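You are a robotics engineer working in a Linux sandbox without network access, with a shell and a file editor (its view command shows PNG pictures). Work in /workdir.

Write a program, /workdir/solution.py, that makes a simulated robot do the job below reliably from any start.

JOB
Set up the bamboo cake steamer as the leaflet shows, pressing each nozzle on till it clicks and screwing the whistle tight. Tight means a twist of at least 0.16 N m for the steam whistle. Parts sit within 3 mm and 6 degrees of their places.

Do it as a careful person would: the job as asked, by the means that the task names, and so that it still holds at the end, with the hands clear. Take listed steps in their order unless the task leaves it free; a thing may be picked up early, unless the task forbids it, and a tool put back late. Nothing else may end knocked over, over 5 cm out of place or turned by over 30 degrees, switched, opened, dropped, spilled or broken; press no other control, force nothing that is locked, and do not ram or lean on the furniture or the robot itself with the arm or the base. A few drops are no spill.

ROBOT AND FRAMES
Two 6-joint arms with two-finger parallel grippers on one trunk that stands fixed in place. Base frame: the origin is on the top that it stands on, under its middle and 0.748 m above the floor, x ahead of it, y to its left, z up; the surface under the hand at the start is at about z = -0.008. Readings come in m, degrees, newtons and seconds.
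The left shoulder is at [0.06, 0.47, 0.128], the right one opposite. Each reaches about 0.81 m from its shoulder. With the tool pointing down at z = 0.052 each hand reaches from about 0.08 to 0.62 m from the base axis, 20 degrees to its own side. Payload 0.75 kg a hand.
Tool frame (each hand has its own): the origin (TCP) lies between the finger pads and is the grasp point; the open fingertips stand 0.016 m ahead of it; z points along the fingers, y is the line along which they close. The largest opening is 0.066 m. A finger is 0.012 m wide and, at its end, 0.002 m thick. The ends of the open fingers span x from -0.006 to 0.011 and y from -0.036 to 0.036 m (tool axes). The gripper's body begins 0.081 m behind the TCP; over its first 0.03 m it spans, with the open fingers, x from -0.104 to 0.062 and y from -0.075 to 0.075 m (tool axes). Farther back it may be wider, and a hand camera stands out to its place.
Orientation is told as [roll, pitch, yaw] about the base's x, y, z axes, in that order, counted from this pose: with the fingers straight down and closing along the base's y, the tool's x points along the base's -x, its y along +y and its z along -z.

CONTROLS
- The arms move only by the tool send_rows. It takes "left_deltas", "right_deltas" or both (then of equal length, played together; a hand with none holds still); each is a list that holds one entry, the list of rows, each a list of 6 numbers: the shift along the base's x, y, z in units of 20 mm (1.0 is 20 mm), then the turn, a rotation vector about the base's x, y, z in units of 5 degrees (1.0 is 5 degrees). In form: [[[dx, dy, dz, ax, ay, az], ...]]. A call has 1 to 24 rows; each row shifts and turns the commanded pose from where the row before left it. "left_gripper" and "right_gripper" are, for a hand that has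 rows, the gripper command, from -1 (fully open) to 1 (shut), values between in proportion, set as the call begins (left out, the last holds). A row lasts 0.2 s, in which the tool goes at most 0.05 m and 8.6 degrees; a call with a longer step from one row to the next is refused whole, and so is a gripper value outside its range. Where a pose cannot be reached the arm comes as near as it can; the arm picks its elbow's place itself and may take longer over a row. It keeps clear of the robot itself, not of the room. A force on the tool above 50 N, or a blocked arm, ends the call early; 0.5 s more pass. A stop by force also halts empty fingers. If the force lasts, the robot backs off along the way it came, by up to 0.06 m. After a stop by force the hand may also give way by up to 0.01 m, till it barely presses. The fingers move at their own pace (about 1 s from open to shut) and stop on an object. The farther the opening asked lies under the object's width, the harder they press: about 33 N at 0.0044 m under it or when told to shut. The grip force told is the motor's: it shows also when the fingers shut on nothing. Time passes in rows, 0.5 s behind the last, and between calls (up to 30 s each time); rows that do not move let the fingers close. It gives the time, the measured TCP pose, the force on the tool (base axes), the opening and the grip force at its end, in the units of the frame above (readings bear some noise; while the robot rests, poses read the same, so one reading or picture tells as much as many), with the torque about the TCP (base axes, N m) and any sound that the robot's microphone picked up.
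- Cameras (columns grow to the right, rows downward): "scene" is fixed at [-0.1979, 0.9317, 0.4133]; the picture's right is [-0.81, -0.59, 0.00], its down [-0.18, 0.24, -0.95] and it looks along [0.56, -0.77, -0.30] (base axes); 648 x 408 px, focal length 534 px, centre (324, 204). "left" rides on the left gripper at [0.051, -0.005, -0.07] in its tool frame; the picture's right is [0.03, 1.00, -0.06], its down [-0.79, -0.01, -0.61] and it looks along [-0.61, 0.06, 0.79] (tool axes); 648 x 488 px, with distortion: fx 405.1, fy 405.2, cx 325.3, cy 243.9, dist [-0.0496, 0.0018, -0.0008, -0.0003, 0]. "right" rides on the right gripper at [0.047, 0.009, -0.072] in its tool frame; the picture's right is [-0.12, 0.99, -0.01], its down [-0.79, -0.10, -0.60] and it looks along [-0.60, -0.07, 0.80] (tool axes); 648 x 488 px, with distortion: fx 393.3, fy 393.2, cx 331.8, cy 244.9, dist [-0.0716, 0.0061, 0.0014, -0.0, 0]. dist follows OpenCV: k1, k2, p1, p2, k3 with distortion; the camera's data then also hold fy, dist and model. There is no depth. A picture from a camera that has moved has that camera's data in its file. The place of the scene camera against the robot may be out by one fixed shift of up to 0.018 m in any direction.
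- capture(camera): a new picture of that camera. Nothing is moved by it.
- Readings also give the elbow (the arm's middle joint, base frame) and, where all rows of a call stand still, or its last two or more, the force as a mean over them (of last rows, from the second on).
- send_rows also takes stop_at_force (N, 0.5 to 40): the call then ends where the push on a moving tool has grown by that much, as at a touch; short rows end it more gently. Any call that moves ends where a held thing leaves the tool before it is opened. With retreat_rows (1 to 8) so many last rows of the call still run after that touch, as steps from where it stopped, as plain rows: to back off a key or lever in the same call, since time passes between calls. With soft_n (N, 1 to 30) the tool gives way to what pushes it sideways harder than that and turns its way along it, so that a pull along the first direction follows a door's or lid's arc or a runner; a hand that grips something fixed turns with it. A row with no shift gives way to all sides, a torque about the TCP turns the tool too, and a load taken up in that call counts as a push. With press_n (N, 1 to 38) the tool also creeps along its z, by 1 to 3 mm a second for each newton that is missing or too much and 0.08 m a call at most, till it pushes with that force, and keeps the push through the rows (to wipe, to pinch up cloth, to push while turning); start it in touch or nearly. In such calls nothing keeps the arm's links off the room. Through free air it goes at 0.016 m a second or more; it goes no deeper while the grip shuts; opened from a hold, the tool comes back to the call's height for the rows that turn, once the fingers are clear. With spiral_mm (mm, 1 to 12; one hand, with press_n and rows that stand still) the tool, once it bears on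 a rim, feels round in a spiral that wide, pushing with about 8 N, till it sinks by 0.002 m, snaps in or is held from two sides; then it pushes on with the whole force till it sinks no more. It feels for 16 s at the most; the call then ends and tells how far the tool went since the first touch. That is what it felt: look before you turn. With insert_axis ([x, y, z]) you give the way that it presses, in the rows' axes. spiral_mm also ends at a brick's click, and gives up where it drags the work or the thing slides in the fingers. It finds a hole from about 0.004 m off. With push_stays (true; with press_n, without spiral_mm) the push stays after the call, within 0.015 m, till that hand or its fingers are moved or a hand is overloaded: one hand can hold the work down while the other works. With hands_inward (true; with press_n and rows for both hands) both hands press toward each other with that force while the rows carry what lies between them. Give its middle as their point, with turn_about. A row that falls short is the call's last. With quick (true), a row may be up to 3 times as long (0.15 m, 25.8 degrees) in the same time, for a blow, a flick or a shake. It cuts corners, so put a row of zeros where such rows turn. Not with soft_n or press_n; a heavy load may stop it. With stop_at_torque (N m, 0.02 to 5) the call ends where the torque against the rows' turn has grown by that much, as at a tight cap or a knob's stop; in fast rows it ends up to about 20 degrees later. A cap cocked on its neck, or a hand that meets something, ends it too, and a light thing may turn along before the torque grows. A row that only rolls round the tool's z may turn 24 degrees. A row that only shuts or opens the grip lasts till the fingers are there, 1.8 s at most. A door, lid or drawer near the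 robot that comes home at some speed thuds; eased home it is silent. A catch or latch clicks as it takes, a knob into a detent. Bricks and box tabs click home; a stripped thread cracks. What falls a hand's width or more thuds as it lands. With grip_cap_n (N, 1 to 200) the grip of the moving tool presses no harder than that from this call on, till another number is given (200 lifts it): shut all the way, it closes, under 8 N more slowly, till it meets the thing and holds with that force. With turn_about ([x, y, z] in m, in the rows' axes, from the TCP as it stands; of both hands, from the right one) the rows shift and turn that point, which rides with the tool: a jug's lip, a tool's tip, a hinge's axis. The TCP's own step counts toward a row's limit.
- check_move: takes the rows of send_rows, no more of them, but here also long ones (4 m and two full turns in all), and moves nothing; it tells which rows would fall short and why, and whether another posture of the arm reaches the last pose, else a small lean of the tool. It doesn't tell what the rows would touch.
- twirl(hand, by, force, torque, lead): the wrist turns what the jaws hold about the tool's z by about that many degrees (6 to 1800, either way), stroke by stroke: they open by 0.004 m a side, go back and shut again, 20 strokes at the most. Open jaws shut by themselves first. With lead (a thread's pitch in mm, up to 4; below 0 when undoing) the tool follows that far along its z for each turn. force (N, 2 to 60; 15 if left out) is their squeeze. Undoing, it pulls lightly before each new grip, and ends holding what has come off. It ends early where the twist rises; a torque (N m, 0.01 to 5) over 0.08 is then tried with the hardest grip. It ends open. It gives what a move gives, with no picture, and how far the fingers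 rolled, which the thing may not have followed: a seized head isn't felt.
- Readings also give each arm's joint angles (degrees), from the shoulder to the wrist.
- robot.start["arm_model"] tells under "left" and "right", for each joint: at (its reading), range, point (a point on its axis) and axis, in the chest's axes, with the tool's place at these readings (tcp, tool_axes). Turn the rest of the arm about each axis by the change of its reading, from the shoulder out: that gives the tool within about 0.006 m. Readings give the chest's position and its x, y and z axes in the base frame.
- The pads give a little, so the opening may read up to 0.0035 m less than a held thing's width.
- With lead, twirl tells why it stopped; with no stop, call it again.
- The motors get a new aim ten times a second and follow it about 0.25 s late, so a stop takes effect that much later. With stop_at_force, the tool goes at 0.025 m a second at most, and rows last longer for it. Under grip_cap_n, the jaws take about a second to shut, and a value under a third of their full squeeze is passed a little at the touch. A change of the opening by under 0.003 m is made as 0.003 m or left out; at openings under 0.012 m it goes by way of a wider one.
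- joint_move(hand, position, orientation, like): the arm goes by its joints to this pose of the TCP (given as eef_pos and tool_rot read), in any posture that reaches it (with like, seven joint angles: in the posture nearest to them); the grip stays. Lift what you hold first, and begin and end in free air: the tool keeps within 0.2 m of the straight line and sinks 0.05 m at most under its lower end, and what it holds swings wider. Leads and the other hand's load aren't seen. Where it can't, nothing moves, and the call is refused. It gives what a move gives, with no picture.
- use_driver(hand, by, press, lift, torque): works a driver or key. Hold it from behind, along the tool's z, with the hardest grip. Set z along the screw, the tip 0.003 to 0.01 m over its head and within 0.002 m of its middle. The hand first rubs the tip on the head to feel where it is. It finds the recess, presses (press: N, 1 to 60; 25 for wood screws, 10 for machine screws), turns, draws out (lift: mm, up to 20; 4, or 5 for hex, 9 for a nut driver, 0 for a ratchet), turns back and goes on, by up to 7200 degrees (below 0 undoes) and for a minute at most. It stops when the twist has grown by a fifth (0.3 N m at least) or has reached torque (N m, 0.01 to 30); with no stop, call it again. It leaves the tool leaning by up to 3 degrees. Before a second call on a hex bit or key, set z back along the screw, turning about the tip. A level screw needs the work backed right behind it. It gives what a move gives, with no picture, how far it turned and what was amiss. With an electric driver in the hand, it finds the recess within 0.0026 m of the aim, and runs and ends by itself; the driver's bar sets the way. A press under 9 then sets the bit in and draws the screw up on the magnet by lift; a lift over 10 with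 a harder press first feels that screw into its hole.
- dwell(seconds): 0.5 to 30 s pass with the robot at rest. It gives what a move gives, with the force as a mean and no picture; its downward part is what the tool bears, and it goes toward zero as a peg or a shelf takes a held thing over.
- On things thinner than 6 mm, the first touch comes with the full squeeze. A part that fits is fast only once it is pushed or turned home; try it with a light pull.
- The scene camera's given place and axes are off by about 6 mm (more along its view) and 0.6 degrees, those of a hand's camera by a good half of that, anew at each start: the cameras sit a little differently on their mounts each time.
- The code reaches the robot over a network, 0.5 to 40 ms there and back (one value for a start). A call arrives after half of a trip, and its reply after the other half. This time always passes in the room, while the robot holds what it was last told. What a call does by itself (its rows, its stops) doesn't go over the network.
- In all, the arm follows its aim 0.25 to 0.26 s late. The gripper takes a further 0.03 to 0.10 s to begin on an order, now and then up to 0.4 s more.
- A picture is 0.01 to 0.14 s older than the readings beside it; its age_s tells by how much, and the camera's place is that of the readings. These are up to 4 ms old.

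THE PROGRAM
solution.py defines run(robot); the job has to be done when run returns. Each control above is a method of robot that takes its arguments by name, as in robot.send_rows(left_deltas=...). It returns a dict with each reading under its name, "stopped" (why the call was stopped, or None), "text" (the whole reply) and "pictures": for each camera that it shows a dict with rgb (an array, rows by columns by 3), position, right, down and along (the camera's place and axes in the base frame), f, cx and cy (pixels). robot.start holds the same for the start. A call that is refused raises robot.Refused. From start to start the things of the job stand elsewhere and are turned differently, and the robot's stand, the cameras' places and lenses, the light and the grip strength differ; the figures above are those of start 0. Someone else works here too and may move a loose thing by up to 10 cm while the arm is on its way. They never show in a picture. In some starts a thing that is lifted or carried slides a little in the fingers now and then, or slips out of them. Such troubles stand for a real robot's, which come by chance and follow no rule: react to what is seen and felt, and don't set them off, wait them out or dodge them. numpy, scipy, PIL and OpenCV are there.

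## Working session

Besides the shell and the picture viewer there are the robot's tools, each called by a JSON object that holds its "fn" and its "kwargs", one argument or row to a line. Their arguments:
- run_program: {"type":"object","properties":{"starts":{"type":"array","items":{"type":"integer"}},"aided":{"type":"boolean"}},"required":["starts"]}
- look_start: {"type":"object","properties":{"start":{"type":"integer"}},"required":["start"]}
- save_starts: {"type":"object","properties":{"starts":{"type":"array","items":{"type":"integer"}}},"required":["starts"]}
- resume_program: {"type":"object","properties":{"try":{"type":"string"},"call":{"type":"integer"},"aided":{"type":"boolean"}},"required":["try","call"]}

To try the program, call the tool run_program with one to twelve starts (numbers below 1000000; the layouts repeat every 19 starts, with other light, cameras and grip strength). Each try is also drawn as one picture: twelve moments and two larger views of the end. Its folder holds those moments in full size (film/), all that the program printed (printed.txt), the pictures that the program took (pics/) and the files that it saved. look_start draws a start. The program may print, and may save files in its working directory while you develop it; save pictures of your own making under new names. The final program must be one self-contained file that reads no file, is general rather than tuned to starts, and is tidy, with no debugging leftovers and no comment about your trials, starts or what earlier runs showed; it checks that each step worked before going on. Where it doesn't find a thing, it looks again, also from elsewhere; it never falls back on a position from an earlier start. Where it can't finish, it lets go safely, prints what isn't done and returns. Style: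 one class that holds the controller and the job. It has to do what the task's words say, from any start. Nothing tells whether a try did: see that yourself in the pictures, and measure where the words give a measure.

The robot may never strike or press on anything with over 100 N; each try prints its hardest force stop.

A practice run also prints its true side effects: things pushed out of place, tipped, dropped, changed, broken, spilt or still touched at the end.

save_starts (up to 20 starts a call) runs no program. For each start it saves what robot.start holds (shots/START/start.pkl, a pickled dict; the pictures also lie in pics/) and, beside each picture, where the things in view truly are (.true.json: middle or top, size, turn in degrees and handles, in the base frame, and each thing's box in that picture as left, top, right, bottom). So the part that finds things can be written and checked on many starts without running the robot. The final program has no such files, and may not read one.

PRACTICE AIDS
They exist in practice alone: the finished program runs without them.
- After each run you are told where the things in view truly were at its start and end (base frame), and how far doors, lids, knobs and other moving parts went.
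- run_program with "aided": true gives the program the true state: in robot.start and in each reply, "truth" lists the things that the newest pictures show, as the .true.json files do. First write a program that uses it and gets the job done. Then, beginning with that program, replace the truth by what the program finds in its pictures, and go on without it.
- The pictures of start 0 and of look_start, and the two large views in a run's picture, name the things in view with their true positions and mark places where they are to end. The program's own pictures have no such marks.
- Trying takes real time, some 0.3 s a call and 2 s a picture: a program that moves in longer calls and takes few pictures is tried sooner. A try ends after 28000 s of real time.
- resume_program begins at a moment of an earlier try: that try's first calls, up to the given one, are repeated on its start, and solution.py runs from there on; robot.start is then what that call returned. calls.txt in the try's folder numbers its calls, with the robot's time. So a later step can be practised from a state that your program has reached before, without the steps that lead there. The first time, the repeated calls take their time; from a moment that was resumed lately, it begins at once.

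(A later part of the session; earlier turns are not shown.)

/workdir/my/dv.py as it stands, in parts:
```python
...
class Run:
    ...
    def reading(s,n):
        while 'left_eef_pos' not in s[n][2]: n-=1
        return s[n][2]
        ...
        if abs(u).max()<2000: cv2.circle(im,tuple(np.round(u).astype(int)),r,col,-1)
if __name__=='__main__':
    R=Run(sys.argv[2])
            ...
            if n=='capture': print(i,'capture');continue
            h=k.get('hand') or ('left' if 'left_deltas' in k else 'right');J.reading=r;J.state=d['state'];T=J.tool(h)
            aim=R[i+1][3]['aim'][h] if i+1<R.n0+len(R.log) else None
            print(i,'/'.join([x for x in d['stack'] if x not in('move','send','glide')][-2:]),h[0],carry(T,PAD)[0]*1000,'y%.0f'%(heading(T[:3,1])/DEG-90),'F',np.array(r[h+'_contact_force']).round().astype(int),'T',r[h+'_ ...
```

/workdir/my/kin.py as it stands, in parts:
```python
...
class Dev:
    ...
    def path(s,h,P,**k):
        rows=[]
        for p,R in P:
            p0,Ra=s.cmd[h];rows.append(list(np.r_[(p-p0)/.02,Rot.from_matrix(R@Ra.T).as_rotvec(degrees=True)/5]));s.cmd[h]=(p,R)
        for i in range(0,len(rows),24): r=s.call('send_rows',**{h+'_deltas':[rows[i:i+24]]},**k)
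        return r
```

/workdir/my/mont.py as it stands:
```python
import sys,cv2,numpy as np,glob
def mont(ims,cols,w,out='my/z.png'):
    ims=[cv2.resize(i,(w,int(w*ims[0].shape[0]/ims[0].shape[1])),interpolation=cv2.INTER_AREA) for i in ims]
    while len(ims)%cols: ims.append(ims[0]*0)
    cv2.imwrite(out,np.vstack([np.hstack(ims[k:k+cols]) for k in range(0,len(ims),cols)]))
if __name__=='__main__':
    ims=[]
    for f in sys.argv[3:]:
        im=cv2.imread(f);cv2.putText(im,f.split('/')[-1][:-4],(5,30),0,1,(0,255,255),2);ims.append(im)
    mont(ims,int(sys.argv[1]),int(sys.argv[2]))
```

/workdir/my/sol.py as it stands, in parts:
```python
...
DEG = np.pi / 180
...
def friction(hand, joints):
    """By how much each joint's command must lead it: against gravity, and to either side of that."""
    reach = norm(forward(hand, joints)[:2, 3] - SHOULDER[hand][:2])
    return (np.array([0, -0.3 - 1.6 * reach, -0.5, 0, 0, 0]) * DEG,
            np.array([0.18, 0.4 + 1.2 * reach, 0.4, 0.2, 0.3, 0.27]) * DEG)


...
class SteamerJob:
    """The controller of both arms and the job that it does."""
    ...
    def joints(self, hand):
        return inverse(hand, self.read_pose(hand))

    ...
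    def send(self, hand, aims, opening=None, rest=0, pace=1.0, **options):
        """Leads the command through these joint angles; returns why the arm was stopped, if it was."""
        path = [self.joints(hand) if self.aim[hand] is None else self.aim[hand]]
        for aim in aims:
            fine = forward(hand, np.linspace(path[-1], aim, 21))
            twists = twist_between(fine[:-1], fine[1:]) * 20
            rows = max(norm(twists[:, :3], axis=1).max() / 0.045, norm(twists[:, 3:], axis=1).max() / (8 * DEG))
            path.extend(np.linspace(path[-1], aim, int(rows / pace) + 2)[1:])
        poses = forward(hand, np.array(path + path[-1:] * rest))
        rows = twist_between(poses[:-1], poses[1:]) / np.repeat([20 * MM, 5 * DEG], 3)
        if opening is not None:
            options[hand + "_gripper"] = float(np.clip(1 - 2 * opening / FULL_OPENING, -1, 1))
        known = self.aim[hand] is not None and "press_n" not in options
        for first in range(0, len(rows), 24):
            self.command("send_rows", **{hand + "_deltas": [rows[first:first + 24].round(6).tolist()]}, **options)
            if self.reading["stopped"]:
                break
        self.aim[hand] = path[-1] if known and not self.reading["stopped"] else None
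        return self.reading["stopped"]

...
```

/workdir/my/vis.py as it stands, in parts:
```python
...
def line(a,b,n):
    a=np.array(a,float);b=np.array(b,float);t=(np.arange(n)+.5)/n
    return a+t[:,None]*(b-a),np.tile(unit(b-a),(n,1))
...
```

```bash
cd /workdir && grep -v 'look r' runs/011*/dev.txt; python my/dv.py t 011 0 200 | cut -c1-90
```

```text
[103] load True merit 0.72 [-2.  -0.1  2.9 -0.2  1.6 -0. ] w 26.4/26.3
[103] [[311.6 -79.8 100.4]]
[109] load True merit 0.73 [ 0.1 -0.1  0.  -0.3 -0.1 -0. ] w 26.4/26.3
[115] load True merit 0.71 [-0.   0.2 -0.3  0.3  0.1  0. ] w 26.1/26.3
[117] load True merit 0.76 [ 0.5  0.1 -0.8  0.1 -0.1  0. ] w 36.3/26.3
[121] settle 4 [1.3 2.1 1.9] rot [ 0.5 -0.4  0.2]
[122] TEXT fingers rolled: 360.0 | strokes: 4
[123] load True merit 0.77 [-2.9 -0.2  0.2 -0.2  0.  -0. ] w 61.7/26.3
[124] STOPPED it turns too hard, or the strokes slip, at about 0.38 N m
[124] TEXT fingers rolled: 570.0 | strokes: 7 | stopped: it turns too hard, or the strokes slip, at about 0.38 N m
[125] load True merit 0.77 [ 2.2 -0.   7.1 -0.3  0.2 -0. ] w 41.3/26.3
[126] STOPPED the twist at the wrist rose to the torque asked for
[126] TEXT fingers rolled: 201.0 | strokes: 4 | stopped: the twist at the wrist rose to the torque asked for
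[127] load True merit 0.77 [-2.5 -0.1 -6.1 -0.1  0.2 -0. ] w 41.9/26.3
103 capture
104  r [311.4 -80.2  97.8] y56 F [ 1  1 -3] T -0.04 w26.4 33  
105  r [311.6 -79.8  95.7] y56 F [ 3  4 -1] T 0.0 w26.4 33  
106  r [312.  -79.3  93.8] y56 F [3 5 0] T -0.02 w26.4 33  
107  r [311.7 -79.7  92. ] y56 F [-1 -4  3] T -0.04 w26.4 32  
108  r [311.7 -79.6  92. ] y56 F [ 1 -1 11] T 0.02 w26.4 32  
109 capture
110  r [311.8 -79.4  91.3] y26 F [ 2  0 13] T 0.02 w26.4 33  
111  r [311.9 -79.5  91.4] y-4 F [ 0 -1  4] T 0.01 w26.4 33  
112  r [311.8 -79.4  91.6] y-34 F [5 7 3] T 0.02 w26.4 33  
113  r [312.3 -79.4  91.1] y-64 F [1 2 4] T 0.03 w26.4 33  
114  r [312.  -79.2  90.9] y-94 F [2 4 3] T 0.05 w26.1 32  
115 capture
116 set_grip r [312.4 -80.   90.8] y-94 F [3 4 0] T 0.04 w36.3 0  
117 capture
118 settle r [311.5 -81.1  94.1] y56 F [-2 -3  0] T 0.02 w36.3 0  
119 settle r [312.3 -78.5  93.7] y56 F [3 5 1] T -0.02 w36.3 0  
120 settle r [310.4 -84.   91.6] y56 F [3 3 0] T -0.05 w36.3 0  
121 settle r [309.1 -84.3  88.9] y56 F [3 4 0] T 0.02 w36.3 0  
122  r [309.6 -82.8  89.9] y48 F [-2 -3  0] T 0.0 w61.7 0  {'fingers rolled': 360.0, 'stro
123 capture
124  r [312.2 -79.4  95.9] y78 F [0 0 0] T 0.01 w41.3 0  {'stopped': 'it turns too hard, o
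125 capture
126  r [309.8 -81.9  88.9] y53 F [ 1  0 -1] T 0.01 w41.9 0  {'stopped': 'the twist at the 
127 capture
```

```bash
cd /workdir && cat > my/fr3.py <<'E'
import sys;sys.path.insert(0,'my')
from dv import *
def data(names):
    D=[]
    for nm in names:
        R=Run(nm);J=SteamerJob(Record(start=None))
        for i in range(R.n0+2,R.n0+len(R.log)-1):
            n,k,r,d=R[i]
            if n!='send_rows' or len([x for x in k if 'deltas' not in x and 'gripper' not in x]): continue
            h='left' if 'left_deltas' in k else 'right';a0,a1=d['aim'][h],R[i+1][3]['aim'][h]
            if a0 is None or a1 is None or a0 is a1 or np.allclose(a0,a1) or norm(r[h+'_contact_force'][2])>5.5: continue
            J.reading=R.reading(i-1);q0=J.joints(h);J.reading=r;q1=J.joints(h);D.append((nm+h,h,q0,q1,a0,a1))
    return D
def scatter(x,y,c,xl,yl,t):
    im=np.full((300,480,3),255,np.uint8);f=lambda a,b:(int((a-xl[0])/(xl[1]-xl[0])*480),int((yl[1]-b)/(yl[1]-yl[0])*300))
    for b in np.arange(-4,4,.5): cv2.line(im,f(xl[0],b),f(xl[1],b),(220,220,220));cv2.putText(im,'%.1f'%b,f(xl[0],b),0,.35,(0,0,0))
    for a in(-10,-1,0,1,10): cv2.line(im,f(np.arcsinh(a*3),yl[0]),f(np.arcsinh(a*3),yl[1]),(200,200,200))
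    for a,b,k in zip(x,y,c): cv2.circle(im,f(a,b),2,[(255,0,0),(0,0,255),(0,160,0),(0,0,0),(200,0,200),(0,160,220)][k%6],-1)
    cv2.putText(im,t,(200,14),0,.5,(0,0,0));return im
if __name__=='__main__':
    D=data(sys.argv[1:]);ks=sorted({d[0] for d in D});c=[ks.index(d[0]) for d in D]
    dq=np.array([d[3]-d[2] for d in D])/DEG;L=np.array([d[5]-d[3]-friction(d[1],d[3])[0] for d in D])/DEG
    mont([scatter(np.arcsinh(dq[:,j]*3),L[:,j],c,(-6.5,6.5),(-2,2) if j==1 else (-1.2,1.2),'j%d'%j) for j in range(6)],3,480)
E
python my/fr3.py 008 009 010 011
```

```text
(no output)
```

View /workdir/my/z.png

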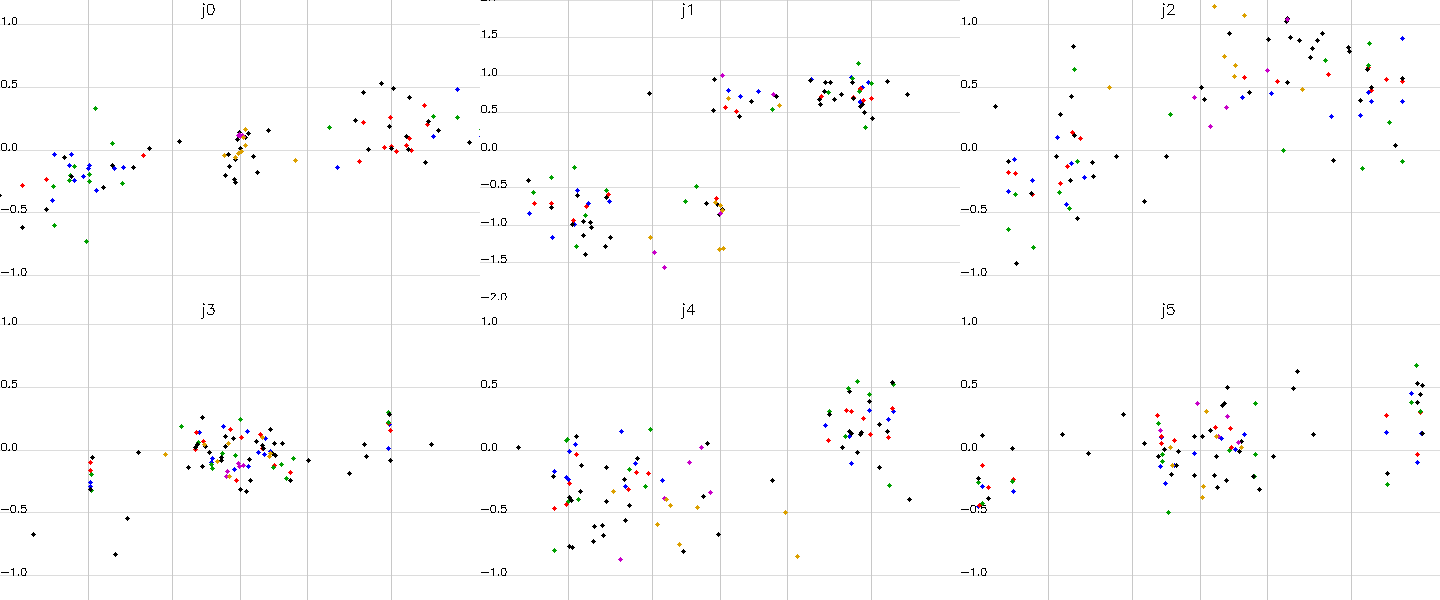

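```bash
cd /workdir && wc -l src/*.py && cat src/1_geometry.py src/2_shapes.py
```

```text
  150 src/1_geometry.py
  166 src/2_shapes.py
  233 src/3_vision.py
  351 src/4_map.py
  167 src/5_motion.py
   74 src/6_plan.py
   85 src/7_job.py
 1226 total
"""Sets up the bamboo cake steamer with two arms and their hand cameras.

The parts are found by fitting their outlines in the hand cameras' pictures. A Kalman filter keeps
their places together with the errors of the arms' readings. Each part is then fetched (stood up or
passed to the other arm on the way, if need be), fitted and checked, in the leaflet's order.
Lengths are in metres and angles in radians, unless said otherwise; poses are 4 x 4 matrices.
"""
from functools import lru_cache
from itertools import combinations, permutations, product
from types import SimpleNamespace as Record

import cv2
import numpy as np
from numpy.linalg import inv, norm
from scipy.sparse.csgraph import dijkstra
from scipy.spatial.transform import Rotation

MM = 0.001
DEG = np.pi / 180
X, Y, Z = range(3)
UP = np.array([0.0, 0.0, 1.0])

# ---------------------------------------------------------------------------------------- robot

HANDS = ("left", "right")
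SIDE = {"left": 1, "right": -1}
SHOULDER = {hand: np.array([0.06, 0.47 * SIDE[hand], 0.128]) for hand in HANDS}
UPPER_ARM = np.array([0.05955, 0.0, 0.3])
FOREARM = 0.3
WRIST_TO_TCP = 0.1997
JOINT_LOW = np.array([-165, -95, 22, -165, 14, -170]) * DEG
JOINT_HIGH = np.array([165, 66, 165, 165, 121, 170]) * DEG
JOINT_WEIGHT = np.array([0.5, 0.5, 0.35, 0.2, 0.2, 0.1])     # about how far a radian moves the hand
FINGERS_DOWN = np.diag([-1.0, 1.0, -1.0])
FINGERTIP = 0.016
FULL_OPENING = 0.066
PAD = np.array([3, 0, 11]) * MM         # where parts are gripped, in the tool frame
# Balls (x, y, z, radius; mm, tool frame) that wrap one finger, counted from its pad, and the hand's body.
FINGER_BALLS = np.array([[0, 0.7, 14, 2], [7, 0.7, 14, 2], [3.4, 2.5, 8, 4], [3.5, 4.5, -1, 6.5],
                         [3.5, 7, -13, 10], [4, 10, -28, 13], [4.5, 14, -46, 18], [4.5, 18, -68, 24]]) * MM
BODY_BALLS = np.array([[0, -56, -95, 24], [0, 56, -95, 24], [0, -25, -100, 30], [0, 25, -100, 30],
                       [50, 0, -76, 19], [42, 0, -105, 24], [-45, 0, -120, 30], [-82, -14, -120, 27],
                       [-82, 14, -120, 27], [0, 0, -145, 45], [0, 0, -200, 45]]) * MM
MAST = np.array([[0, 0, 0], [0, 0, 0.08], [-0.165, 0, 0.56], [-0.165, 0, 1.0]])

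# ------------------------------------------------------------------------------------- geometry
# Most of these functions take whole arrays of angles, points or poses as well as single ones.


def unit(vectors):
    return vectors / (norm(vectors, axis=-1, keepdims=True) + 1e-12)


def about(axis, angle):
    i, j = (axis + 1) % 3, (axis + 2) % 3
    matrix = np.zeros(np.shape(angle) + (3, 3))
    matrix[..., axis, axis] = 1
    matrix[..., i, i] = matrix[..., j, j] = np.cos(angle)
    matrix[..., j, i], matrix[..., i, j] = np.sin(angle), -np.sin(angle)
    return matrix


def frame(place=(0, 0, 0), axes=np.eye(3)):
    pose = np.zeros(np.broadcast_shapes(np.shape(place)[:-1], axes.shape[:-2]) + (4, 4))
    pose[..., :3, :3], pose[..., :3, 3], pose[..., 3, 3] = axes, place, 1
    return pose


def carry(pose, points):
    """Points given in the pose's own frame, told in the frame that the pose is given in."""
    return points @ np.swapaxes(pose[..., :3, :3], -1, -2) + pose[..., None, :3, 3]


def shifted(pose, shift):
    return frame(pose[..., :3, 3] + shift, pose[..., :3, :3])


def nudged(pose, twist):
    """The pose shifted by twist[:3] and turned about its own origin by twist[3:]."""
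    return frame(pose[:3, 3] + twist[..., :3], Rotation.from_rotvec(twist[..., 3:]).as_matrix() @ pose[:3, :3])


def twist_between(start, end):
    turn = Rotation.from_matrix(end[..., :3, :3] @ np.swapaxes(start[..., :3, :3], -1, -2)).as_rotvec()
    return np.concatenate([end[..., :3, 3] - start[..., :3, 3], turn], -1)


def heading(vector):
    return np.arctan2(vector[..., 1], vector[..., 0])


def pointing(azimuth, tilt):
    """Tool axes with the fingers closing level and raised from straight down toward the azimuth."""
    return about(Z, azimuth) @ about(Y, -tilt) @ FINGERS_DOWN


def slopes(function, at):
    """The value and the Jacobian of a function that takes many arguments at once."""
    values = function(at + 1e-6 * np.eye(len(at) + 1, len(at)))
    return values[-1], (values[:-1] - values[-1]).T / 1e-6


def outside(excess):
    """Signed distance to a box or cylinder, from how far a point exceeds each of its bounds."""
    return norm(np.maximum(excess, 0), axis=-1) + np.minimum(np.max(excess, axis=-1), 0)


def from_cylinder(points, radius, half_height):
    return outside(np.stack([np.hypot(points[..., 0], points[..., 1]) - radius, abs(points[..., 2]) - half_height], -1))


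def from_rod(points, start, end):
    share = np.clip((points - start) @ (end - start) / np.sum((end - start) ** 2), 0, 1)
    return norm(points - start - share[..., None] * (end - start), axis=-1)


def elbow_of(hand, joints):
    return SHOULDER[hand] + about(Z, joints[..., 0]) @ about(Y, joints[..., 1]) @ UPPER_ARM


def forward(hand, joints):
    waist, shoulder, elbow, twist, bend, roll = np.moveaxis(joints, -1, 0)
    forearm = about(Z, waist) @ about(Y, shoulder + elbow - np.pi / 2)
    axes = forearm @ about(X, twist) @ about(Y, bend) @ about(X, roll) @ about(Y, np.pi / 2)
    return frame(elbow_of(hand, joints) + FOREARM * forearm[..., 0] + WRIST_TO_TCP * axes[..., 2], axes)


def inverse(hand, pose):
    """Joint angles for a tool pose, elbow up; out of reach, those of the straight arm."""
    wrist = pose[..., :3, 3] - WRIST_TO_TCP * pose[..., :3, 2] - SHOULDER[hand]
    upper, crank = norm(UPPER_ARM), np.arctan2(UPPER_ARM[0], UPPER_ARM[2])
    bend = np.arccos(np.clip((np.sum(wrist ** 2, -1) - upper ** 2 - FOREARM ** 2) / (2 * upper * FOREARM), -1, 1))
    lean = (np.arccos(unit(wrist)[..., 2]) - np.arctan2(FOREARM * np.sin(bend), upper + FOREARM * np.cos(bend)))
    rest = about(Y, np.pi / 2 - lean - bend) @ about(Z, -heading(wrist)) @ pose[..., :3, :3] @ about(Y, -np.pi / 2)
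    return np.stack([heading(wrist), lean - crank, bend + crank, np.arctan2(rest[..., 1, 0], -rest[..., 2, 0]),
                     np.arccos(np.clip(rest[..., 0, 0], -1, 1)), np.arctan2(rest[..., 0, 1], rest[..., 0, 2])], -1)


def joint_room(joints):
    """How far the joints are from the nearest of their limits."""
    return np.minimum(joints - JOINT_LOW, JOINT_HIGH - joints).min(-1)


def friction(hand, joints):
    """By how much each joint's command must lead it: against gravity, and to either side of that."""
    reach = norm(forward(hand, joints)[:2, 3] - SHOULDER[hand][:2])
    return (np.array([0, -0.3 - 1.6 * reach, -0.5, 0, 0, 0]) * DEG,
            np.array([0.18, 0.4 + 1.2 * reach, 0.4, 0.2, 0.3, 0.27]) * DEG)


# --------------------------------------------------------------------------------------- shapes
# Nominal sizes; the factor by which the whole set differs from them is measured at each start.

BOILER = np.array([165, 57, 71.5]) * MM             # half length, half width, height
STATIONS = np.array([-120.1, -55.8, 8.6, 72.9, 132.4]) * MM    # four stubs and the stud
STUD = 4
LEAFLET_RIDGE = (0.3, 0.632)                        # behind and above its front edge, in widths
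COLOURS = ("table", "brass", "wood", "steel", "red")

# Round parts by their half section: radius and height (mm) of each corner, whether that corner
# shows as an edge, and the colour of the face that follows it.
SECTIONS = {
    "whistle": [(4.9, 0, 1, ""), (13.1, 0, 1, "brass"), (13.35, 15.45, 1, ""), (7.55, 19.35, 1, "brass"),
                (7.55, 29.05, 1, ""), (2.7, 29.1, 0, ""), (2.7, 32.7, 0, ""), (9.05, 32.8, 1, "brass"),
                (9.15, 52, 0, "brass"), (7.6, 56.2, 0, "brass"), (4.3, 59.4, 0, "brass"), (0, 60.5, 0, ""),
                (0, 14, 0, ""), (3.7, 14, 0, ""), (3.7, 1.2, 1, "")],
    "nozzle": [(5.65, 0, 1, "brass"), (22.05, 0, 1, ""), (22.05, 11.55, 1, "brass"),
               (14.35, 11.55, 1, ""), (14.35, 21, 1, "brass"), (12.45, 23.1, 1, "brass"),
               (5.65, 23.1, 1, "")],
    "tube": [(16.3, 0, 1, "wood"), (19.7, 0, 1, "wood"), (19.7, 31.5, 1, ""), (19.7, 35.7, 1, "wood"),
             (19.7, 67.2, 1, "wood"), (16.3, 67.2, 0, ""), (15.1, 66, 1, ""), (15.1, 1.2, 1, "")],
    "strainer": [(0, 0, 0, "steel"), (12.5, 0, 0, ""), (14.2, 1.7, 1, ""), (14.2, 8.9, 1, "steel"),
                 (12.9, 10.3, 0, "steel"), (2.7, 10.3, 0, ""), (2.7, 33, 0, ""), (5, 35, 1, ""),
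                 (5, 41.4, 1, "steel"), (3.8, 42.6, 0, "steel"), (0, 42.6, 0, "")],
    "lid": [(0, 0, 0, "steel"), (9.2, 0, 1, ""), (14.1, 4, 0, ""), (14.1, 7, 0, "steel"),
            (20.65, 7.3, 1, ""), (20.65, 9, 1, "steel"), (5.8, 11.3, 1, "red"), (7.2, 17, 0, "red"),
            (7.3, 25.8, 1, "red"), (5.7, 27.8, 1, "red"), (0, 27.8, 0, "")],
    "stub": [(2.3, 0, 0, ""), (5.3, 0, 1, "brass"), (5.3, 9.8, 1, "brass"), (3.3, 12, 0, "brass"),
             (2.3, 12, 1, "")],
    "stud": [(0, 0, 0, ""), (3.6, 0, 1, "brass"), (3.6, 11.7, 0, "brass"), (2.8, 12.5, 1, "brass"),
             (0, 12.5, 0, "")],
}
RADIUS = {kind: max(corner[0] for corner in section) * MM for kind, section in SECTIONS.items()}
HEIGHT = {kind: max(corner[1] for corner in section) * MM for kind, section in SECTIONS.items()}
MATERIAL = {"whistle": "brass", "nozzle": "brass", "tube": "wood", "strainer": "steel", "lid": "steel",
            "stub": "brass", "stud": "brass"}
# Height of each part's lower end over the boiler's top, once it is in place.
SEAT = {"stub": 0, "stud": 4.3 * MM, "whistle": 4.3 * MM, "nozzle": 0, "tube": 11.55 * MM, "strainer": 23.1 * MM,
        "lid": 71.6 * MM}


def seat_of(kind, station):
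    """Where a part's middle belongs, from the middle of the boiler's top."""
    return np.array([STATIONS[station], 0, SEAT[kind] + HEIGHT[kind] / 2])


def corners_of(kind):
    """The half section in metres, about the part's middle."""
    return np.array([corner[:2] for corner in SECTIONS[kind]]) * MM - [0, HEIGHT[kind] / 2]


def resting_height(kind, lean):
    """Height of a part's middle over what it rests on, with its axis leaning by that much."""
    return np.max(corners_of(kind) @ [np.sin(lean), -np.cos(lean)])


def in_material(kind, points):
    section = np.zeros((400, 140), np.uint8)
    cv2.fillPoly(section, [np.round(corners_of(kind) * 4000 + [0, 200]).astype(np.int32)], 1)
    section = cv2.erode(section, np.ones((3, 3), np.uint8))
    rows = np.clip(np.round(points[..., 2] * 4000 + 200), 0, 399).astype(int)
    columns = np.minimum(np.round(norm(points[..., :2], axis=-1) * 4000), 139).astype(int)
    return section[rows, columns] > 0


def revolved(corner, angles):
    return np.stack([corner[0] * np.cos(angles), corner[0] * np.sin(angles), corner[1] + 0 * angles], -1)


@lru_cache(maxsize=None)
def skin_of(kind):
    return np.concatenate([revolved(corner, np.arange(24) * 15 * DEG) for corner in corners_of(kind)])


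def straight(start, end, count):
    """Points along a straight edge, with their tangents."""
    start, end = np.array(start, float), np.array(end, float)
    points = start + (np.arange(count)[:, None] + 0.5) / max(count, 1) * (end - start)
    return points, np.tile(unit(end - start), (count, 1))


def joined(pieces):
    return [np.concatenate(column) for column in zip(*pieces)]


@lru_cache(maxsize=None)
def appearance(kind, elevation, distance):
    """How a round part looks from its +x side (degrees, metres): its edges, and spots of known colour.

    The spots come in groups, one for each colour; the last group lies just outside the outline.
    """
    towards = about(Y, -elevation * DEG)
    eye = towards[:, 0] * distance
    corners = corners_of(kind)
    step = min(max(distance / 70, 1.5 * MM), RADIUS[kind] / 2.5)

    def in_sight(points):
        rays = points[:, None] + unit(eye - points)[:, None] * np.geomspace(MM, 80 * MM, 50)[:, None]
        return ~in_material(kind, rays).any(1)

    edges, faces = [], {}
    normals = unit(np.roll(corners, -1, 0) - corners)[:, ::-1] * [1, -1]
    for number, (_, _, sharp, colour) in enumerate(SECTIONS[kind]):
        corner, after, normal = corners[number], corners[(number + 1) % len(corners)], normals[number]
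        if corner[0] > 0:
            angles = np.linspace(0, 2 * np.pi, max(8, int(2 * np.pi * corner[0] / step)), endpoint=False)
            front, next_front = (np.sum(revolved(side, angles) * (eye - revolved(corner, angles)), 1) > 0
                                 for side in (normals[number - 1], normal))
            angles = angles[(front != next_front) | (front & bool(sharp))]
            edges.append((revolved(corner, angles), revolved((1, 0), angles + np.pi / 2)))
        grazing = normal @ (corner - [0, eye[2]])
        if normal[0] * eye[0] > abs(grazing) and corner[0] + after[0] > 0:
            count = int(norm(after - corner) * np.cos(elevation * DEG) / step + 0.6)
            for angle in np.arccos(grazing / (normal[0] * eye[0])) * np.array([-1, 1]):
                edges.append(straight(revolved(corner, angle), revolved(after, angle), count))
        if colour:
            count = np.arange(int(np.pi * (corner[0] + after[0]) * norm(after - corner) / (2.5 * MM) ** 2) + 4)
            spots = revolved((corner + np.outer(0.2 + 0.6 * count / len(count), after - corner)).T, count * 2.4)
            facing = revolved(normal, count * 2.4) @ towards[:, 0] > 0.1 + 0.9 * (count * 0.755 % 1)
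            faces.setdefault(colour, []).extend(spots[facing & in_sight(spots)])
    points, tangents = joined(edges)
    seen = in_sight(points)
    around = revolved((1, 0), np.arange(12) * 30 * DEG)[:, :2] @ towards[:, 1:].T
    skin = skin_of(kind)
    groups = [(colour, np.array(spots[::len(spots) // 12 + 1])) for colour, spots in faces.items() if len(spots) > 3]
    groups.append((MATERIAL[kind], skin[np.argmax(around @ skin.T, 1)] + 4 * MM * around))
    return Record(points=points[seen], tangents=tangents[seen], groups=groups)


def rounded_distance(distance):
    return 1.3 ** round(np.log(distance) / np.log(1.3))


def round_edges(kind, eye):
    """Edge points and tangents of a round part for an eye, all in the part's frame."""
    elevation = 2 * round(np.arcsin(eye[2] / norm(eye)) / DEG / 2)
    look, turn = appearance(kind, elevation, rounded_distance(norm(eye))), about(Z, heading(eye))
    return look.points @ turn.T, look.tangents @ turn.T


def boiler_edges(stacks, eye):
    """The rim of the boiler's top and the outermost thing at each station."""
    corners = BOILER * [[1, 1, 0], [1, -1, 0], [-1, -1, 0], [-1, 1, 0]]
    spacing = max(eye[2] / 60, 2 * MM)
    edges = [straight(a, b, int(norm(b - a) / spacing)) for a, b in zip(corners, np.roll(corners, 1, 0))]
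    if "whistle" not in stacks[STUD]:
        hexagon = revolved((8.7 * MM, SEAT["stud"]), np.arange(30, 360, 60) * DEG) + [STATIONS[STUD], 0, 0]
        edges += [straight(a, b, 3) for a, b in zip(hexagon, np.roll(hexagon, 1, 0))]
    for station, stack in enumerate(stacks):
        kind = "tube" if stack[-1] == "strainer" else stack[-1]
        points, tangents = round_edges(kind, eye - seat_of(kind, station))
        edges.append((points + seat_of(kind, station), tangents))
    return joined(edges)


def finger_edges(opening, length):
    """The fingers' ends and so much of their long edges (mm), in the tool frame."""
    edges, y = [], opening / MM / 2
    for mirror in (np.array([1, 1, 1]) * MM, np.array([1, -1, 1]) * MM):
        edges.append(straight(mirror * [7.4, y, 16], mirror * [-0.6, y, 16], 8))
        for tip, way in (([-1.55, y, 16], [-0.166, 0, -1]), ([8.4, y + 1.35, 16], [0.205, 0.426, -1])):
            tip, way = mirror * tip, mirror * way
            edges.append(straight(tip + 2 * way, tip + length * way, 11))
    return joined(edges)
```

```bash
cd /workdir && cat src/3_vision.py
```

```text
# --------------------------------------------------------------------------------------- vision
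# Poses in this section are in the camera's frame, with the things at their nominal size.

CONTRAST = np.array([[0.35, 1.2, 0], [0.5, -1.2, 0.9], [0.15, 0, -0.9]], np.float32)


def make_view(picture, **details):
    rgb = cv2.GaussianBlur(np.asarray(picture["rgb"], np.float32), (0, 0), 0.8)
    usable = np.zeros(rgb.shape[:2], np.uint8)
    usable[3:-3, 3:-3] = 1
    return Record(rgb=rgb, usable=usable, focal=np.array([picture["f"], picture.get("fy", picture["f"])]),
                  centre=np.array([picture["cx"], picture["cy"]]),
                  lens=np.array(picture.get("dist", np.zeros(5)), float), **details)


def project(view, points):
    k1, k2, p1, p2 = view.lens[:4]
    depth = np.maximum(points[..., 2], np.hypot(points[..., 0], points[..., 1]) / 1.7 + 1e-9)
    x, y = points[..., 0] / depth, points[..., 1] / depth
    r2 = x * x + y * y
    gain = 1 + r2 * (k1 + k2 * r2) + 2 * (p2 * x + p1 * y)
    return np.stack([x * gain + p2 * r2, y * gain + p1 * r2], -1) * view.focal + view.centre


def lookup(image, pixels):
    columns = np.clip(pixels[..., 0] + 0.5, 0, image.shape[1] - 1).astype(int)
    return image[np.clip(pixels[..., 1] + 0.5, 0, image.shape[0] - 1).astype(int), columns]


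def project_edges(view, points, tangents):
    """Pixels and unit normals of edge points."""
    pixels = project(view, points)
    return pixels, unit(project(view, points + 1e-4 * tangents) - pixels)[..., ::-1] * [1, -1]


def hide_fingers(view, mount):
    corners = np.array([[9.5, -0.7, 16.6], [-2.3, -0.7, 16.6], [-14.2, -0.7, -56], [-20, 45, -60],
                        [24, 45, -56], [24, 32, -56], [9.5, 1.5, 16.6]]) * MM + [0, view.opening / 2, 0]
    for side in (1, -1):
        outline = carry(inv(mount), np.linspace(corners, np.roll(corners, -1, 0), 12, axis=1) * [1, side, 1])
        cv2.fillPoly(view.usable, [project(view, outline.reshape(-1, 3)).astype(np.int32)], 0)


def hide(view, points):
    """Leaves out of the search what lies behind the convex body that these points span."""
    ahead = points[points[:, 2] > 0.01]
    if len(ahead) > 2:
        cv2.fillConvexPoly(view.usable, cv2.convexHull(project(view, ahead).astype(np.int32)), 0)


def chroma(rgb):
    """Logarithms of red over green and of green over blue."""
    return -np.diff(np.log(rgb + 4), axis=-1)


def learn_palette(views):
    """The chroma that a camera gives to grey things and, counted from that, to the reddish table."""
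    rgb = np.concatenate([view.rgb[::4, ::4].reshape(-1, 3) for view in views])
    tones = chroma(rgb[(rgb.max(1) > 55) & (rgb.max(1) < 245)])

    def commonest(choice):
        counts, xs, ys = np.histogram2d(*choice.T, bins=100, range=[[-0.5, 1.5]] * 2)
        i, j = np.unravel_index(cv2.GaussianBlur(counts, (0, 0), 1.5).argmax(), counts.shape)
        return np.array([xs[i], ys[j]], np.float32) + 0.01

    grey = commonest(tones[tones[:, 0] < 0.25])
    return Record(grey=grey, table=commonest(tones[tones[:, 0] > grey[0] + 0.17]) - grey)


def ramp(values, zero, one):
    return np.clip((values - zero) / (one - zero), 0, 1)


def classify(view, palette):
    """Adds to a view how well each pixel agrees with each of COLOURS."""
    tone = chroma(view.rgb) - palette.grey
    red, yellow = tone[..., 0], tone[..., 1]
    along = tone @ palette.table / (palette.table @ palette.table)
    across = np.abs(tone @ unit(palette.table[::-1] * np.float32([1, -1])))
    lit = ramp(np.maximum(view.rgb[..., 0], view.rgb[..., 1]), 25, 50)
    table = ramp(along, 0.5, 0.7) * ramp(along, 1.6, 1.3) * ramp(across, 0.12, 0.06)
    view.colours = {
        "table": table * lit,
        "brass": ramp(yellow - 0.6 * np.abs(red), 0.15, 0.45) * ramp(red, -0.15, -0.03) * (1 - table),
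        "wood": ramp(yellow - 0.4 * np.abs(red), 0.0, 0.1) * ramp(yellow, 0.9, 0.6) * (1 - table),
        "steel": ramp(np.hypot(red, yellow), 0.3, 0.15) * lit * (1 - table),
        "red": ramp(red, 0.3, 0.5) * ramp(yellow - red, 0.2, 0.0) * (1 - 0.6 * table),
    }


def edge_field(view, blur):
    """For each pixel the doubled angle of the edge there, as a vector no longer than 1."""
    smooth = np.log(cv2.GaussianBlur(view.rgb, (0, 0), blur) + 18) @ CONTRAST
    gx, gy = (cv2.Sobel(smooth, -1, *order) * np.float32(blur / 8) for order in ((1, 0), (0, 1)))
    xx, xy, yy = (np.einsum("ijk,ijk->ij", a, b) for a, b in ((gx, gx), (gx, gy), (gy, gy)))
    return np.dstack([xx - yy, 2 * xy]) / (xx + yy + 0.025 ** 2)[..., None]


def edge_agreement(view, points, tangents):
    """How well each set of edge points lies on the picture's edges, and the share of it in sight."""
    pixels, normals = project_edges(view, points, tangents)
    usable, field = lookup(view.usable, pixels), lookup(view.field, pixels)
    x, y = normals[..., 0], normals[..., 1]
    match = field[..., 0] * (x * x - y * y) + field[..., 1] * 2 * x * y
    return (match * usable).sum(-1) / (usable.sum(-1) + 2), usable.mean(-1)


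def likeness(view, kind, middles, axes, least_seen):
    """How much the picture looks like this part at each of many poses, from 0 to 1."""
    towards = -unit(middles)
    sine = np.clip(np.sum(towards * axes, 1), -1, 1)
    side = unit(towards - sine[:, None] * axes)
    bases = np.stack([side, np.cross(axes, side), axes], 1)
    elevations = 4 * np.round(np.arcsin(sine) / DEG / 4).astype(int)
    scores = np.zeros(len(middles))
    for elevation in np.unique(elevations):
        rows = np.flatnonzero(elevations == elevation)
        look = appearance(kind, elevation, rounded_distance(np.median(norm(middles[rows], axis=1))))
        colour = np.ones(len(rows))
        for number, (name, spots) in enumerate(look.groups, 1):
            pixels = project(view, spots @ bases[rows] + middles[rows, None])
            match, usable = lookup(view.colours[name], pixels), lookup(view.usable, pixels)
            match = 1 - match if number == len(look.groups) else match
            share = ((match * usable).sum(1) + 0.5) / (usable.sum(1) + 1)
            rows, colour = rows[share > 0.3], (colour * share)[share > 0.3]
        sparse = slice(None, None, len(look.points) // 70 + 1)
        edges, seen = edge_agreement(view, look.points[sparse] @ bases[rows] + middles[rows, None],
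                                     look.tangents[sparse] @ bases[rows])
        scores[rows] = edges * colour ** (1 / len(look.groups)) * (seen >= least_seen)
    return scores


def nearest_edges(view, pixels, normals, reach):
    """Offset to the likeliest edge along each normal, and how far it is to be trusted."""
    steps = np.arange(-np.ceil(reach) - 1, np.ceil(reach) + 1.1, 0.5)
    line, sideways = pixels[:, None] + steps[:, None] * normals[:, None], normals[:, None, ::-1] * [1, -1]
    lanes = np.array([cv2.remap(view.rgb, (line + lane * sideways).astype(np.float32), None,
                                cv2.INTER_LINEAR, borderMode=cv2.BORDER_REPLICATE) for lane in (-1, 0, 1)])
    lanes = lanes / (lanes.mean((0, 2), keepdims=True) + 18) @ CONTRAST
    profile = lanes.mean(0)
    rise = norm(profile[:, 2:] - profile[:, :-2], axis=-1)
    before, here, after = rise[:, :-2], rise[:, 1:-1], rise[:, 2:]
    peak = (here >= before) & (here >= after) & (norm(lanes[0] - lanes[2], axis=-1)[:, 2:-2] < 1.1 * here)
    best = np.argmax(peak * here / (here + 0.06) * np.exp(-(steps[2:-2] / reach) ** 2), 1)
    before, here, after, peak = (values[np.arange(len(best)), best] for values in (before, here, after, peak))
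    fine = np.clip(0.25 * (after - before) / np.maximum(2 * here - before - after, 1e-6), -0.3, 0.3)
    return steps[2:-2][best] + fine, peak * lookup(view.usable, pixels) * here ** 2 / (here ** 2 + 0.04 ** 2)


def fit_pose(view, model, pose, freedom, reach):
    """Lays a model's edges on the picture's, searching first as far as reach (pixels).

    model(eye) gives the edges; the columns of freedom are the twists, each of one standard deviation,
    by which the pose may change. The result's rows are the weighted edge equations for a further twist.
    """
    moved = np.zeros(freedom.shape[1])
    last = max(2.0, 0.6 * MM * view.focal[0] / norm(pose[:3, 3]))
    for reach in np.geomspace(max(reach, last), last, 5):
        points, tangents = model(inv(pose)[:3, 3])
        arms = points @ pose[:3, :3].T
        pixels, normals = project_edges(view, arms + pose[:3, 3], tangents @ pose[:3, :3].T)
        offsets, trust = nearest_edges(view, pixels, normals, reach)
        flow = project(view, arms + pose[:3, 3] + 1e-6 * np.eye(3)[:, None]) - pixels
        by_shift = np.sum(flow * normals, -1).T / 1e-6
        by_twist = np.hstack([by_shift, np.cross(arms, by_shift)])
        slope, step = by_twist @ freedom, np.zeros_like(moved)
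        for width in np.maximum(reach * np.array([0.6, 0.4, 0.3, 0.3]), 0.8):
            weights = 2 * trust / (1 + ((offsets - slope @ step) / width) ** 2) ** 2
            step = np.linalg.solve(slope.T * weights @ slope + np.eye(len(step)),
                                   slope.T @ (weights * offsets) - moved)
        rows = np.c_[by_twist, offsets - slope @ step]
        pose, moved = nudged(pose, freedom @ step), moved + step
    seen = lookup(view.usable, pixels).sum()
    quality = np.sum(trust * np.exp(-(2 * rows[:, 6] / last) ** 2)) / (seen + 2)
    return Record(view=view, pose=pose, quality=quality, seen=seen, rows=rows * np.sqrt(weights)[:, None])


def freedoms(pose, shifts, turns):
    """Twists along (metres) and about (degrees) the axes of a pose, as columns."""
    return np.kron(np.eye(2), pose[:3, :3]) * np.r_[shifts, np.array(turns) * DEG]


def fit_part(view, kind, pose, freedom):
    fit = fit_pose(view, lambda eye: round_edges(kind, eye), pose, freedom, 3 * MM * view.focal[0] / norm(pose[:3, 3]))
    score = likeness(view, kind, fit.pose[None, :3, 3], fit.pose[None, :3, 2], 0.2)[0]
    fit.kind, fit.merit = kind, np.sqrt(fit.quality * max(score, 0))
    return fit


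def condensed(fit, depth_doubt, turn_doubt):
    """A fit's equations as six of unit variance, allowing for errors that all its edges share."""
    distance, ray = norm(fit.pose[:3, 3]), unit(fit.pose[:3, 3])
    shared = np.diag([0.1 * MM + 0.0012 * distance] * 3 + [turn_doubt] * 3)
    shared[:3, :3] += depth_doubt * distance * np.outer(ray, ray)
    system = np.vstack([np.c_[fit.rows[:, :6] @ shared, fit.rows], np.eye(6, 13)])
    return np.linalg.qr(system, mode="r")[6:12, 6:]


def find_mount(view, mount):
    """The camera's pose on the hand, put right by where the picture shows the fingers."""
    tool = inv(mount)
    points, tangents = finger_edges(view.opening, 14)
    view.field = edge_field(view, 2.5)
    shifts = np.array(list(product(np.arange(-9, 9, 0.7), np.arange(-9, 9, 0.7), range(-14, 15, 2)))) * MM
    scores, _ = edge_agreement(view, carry(tool, points) + shifts[:, None], tangents @ tool[:3, :3].T)
    fit = fit_pose(view, lambda eye: finger_edges(view.opening, 28), shifted(tool, shifts[scores.argmax()]),
                   np.eye(6, 3) * 5 * MM, 8)
    return inv(fit.pose)


def twin_misfit(first, second, state):
    """How far apart two entries of the filter are that may be the same thing."""
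    return (state[..., first.slot[:2]] - state[..., second.slot[:2]]) / (1.5 * MM)


def jointly_likeliest(pairs, misfits, spread):
    """The best one-to-one choice among pairs, given some misfits for each and their covariance."""
    def gain(chosen):
        rows = np.arange(len(misfits)).reshape(len(pairs), -1)[list(chosen)].ravel()
        block = spread[np.ix_(rows, rows)]
        surprise = misfits[rows] @ np.linalg.solve(block, misfits[rows]) + np.linalg.slogdet(block)[1]
        return 28 * len(chosen) - surprise

    likely = [i for i in range(len(pairs)) if gain([i]) > -12]
    best, beam = (0, ()), [(0, ())]
    while beam:
        grown = {tuple(sorted(chosen + (i,))) for _, chosen in beam for i in likely
                 if all(pairs[i][0] is not pairs[j][0] and pairs[i][1] is not pairs[j][1] for j in chosen)}
        beam = sorted(((gain(chosen), chosen) for chosen in grown), reverse=True)[:15]
        best = max([best] + beam)
    return [pairs[i] for i in best[1]]
```

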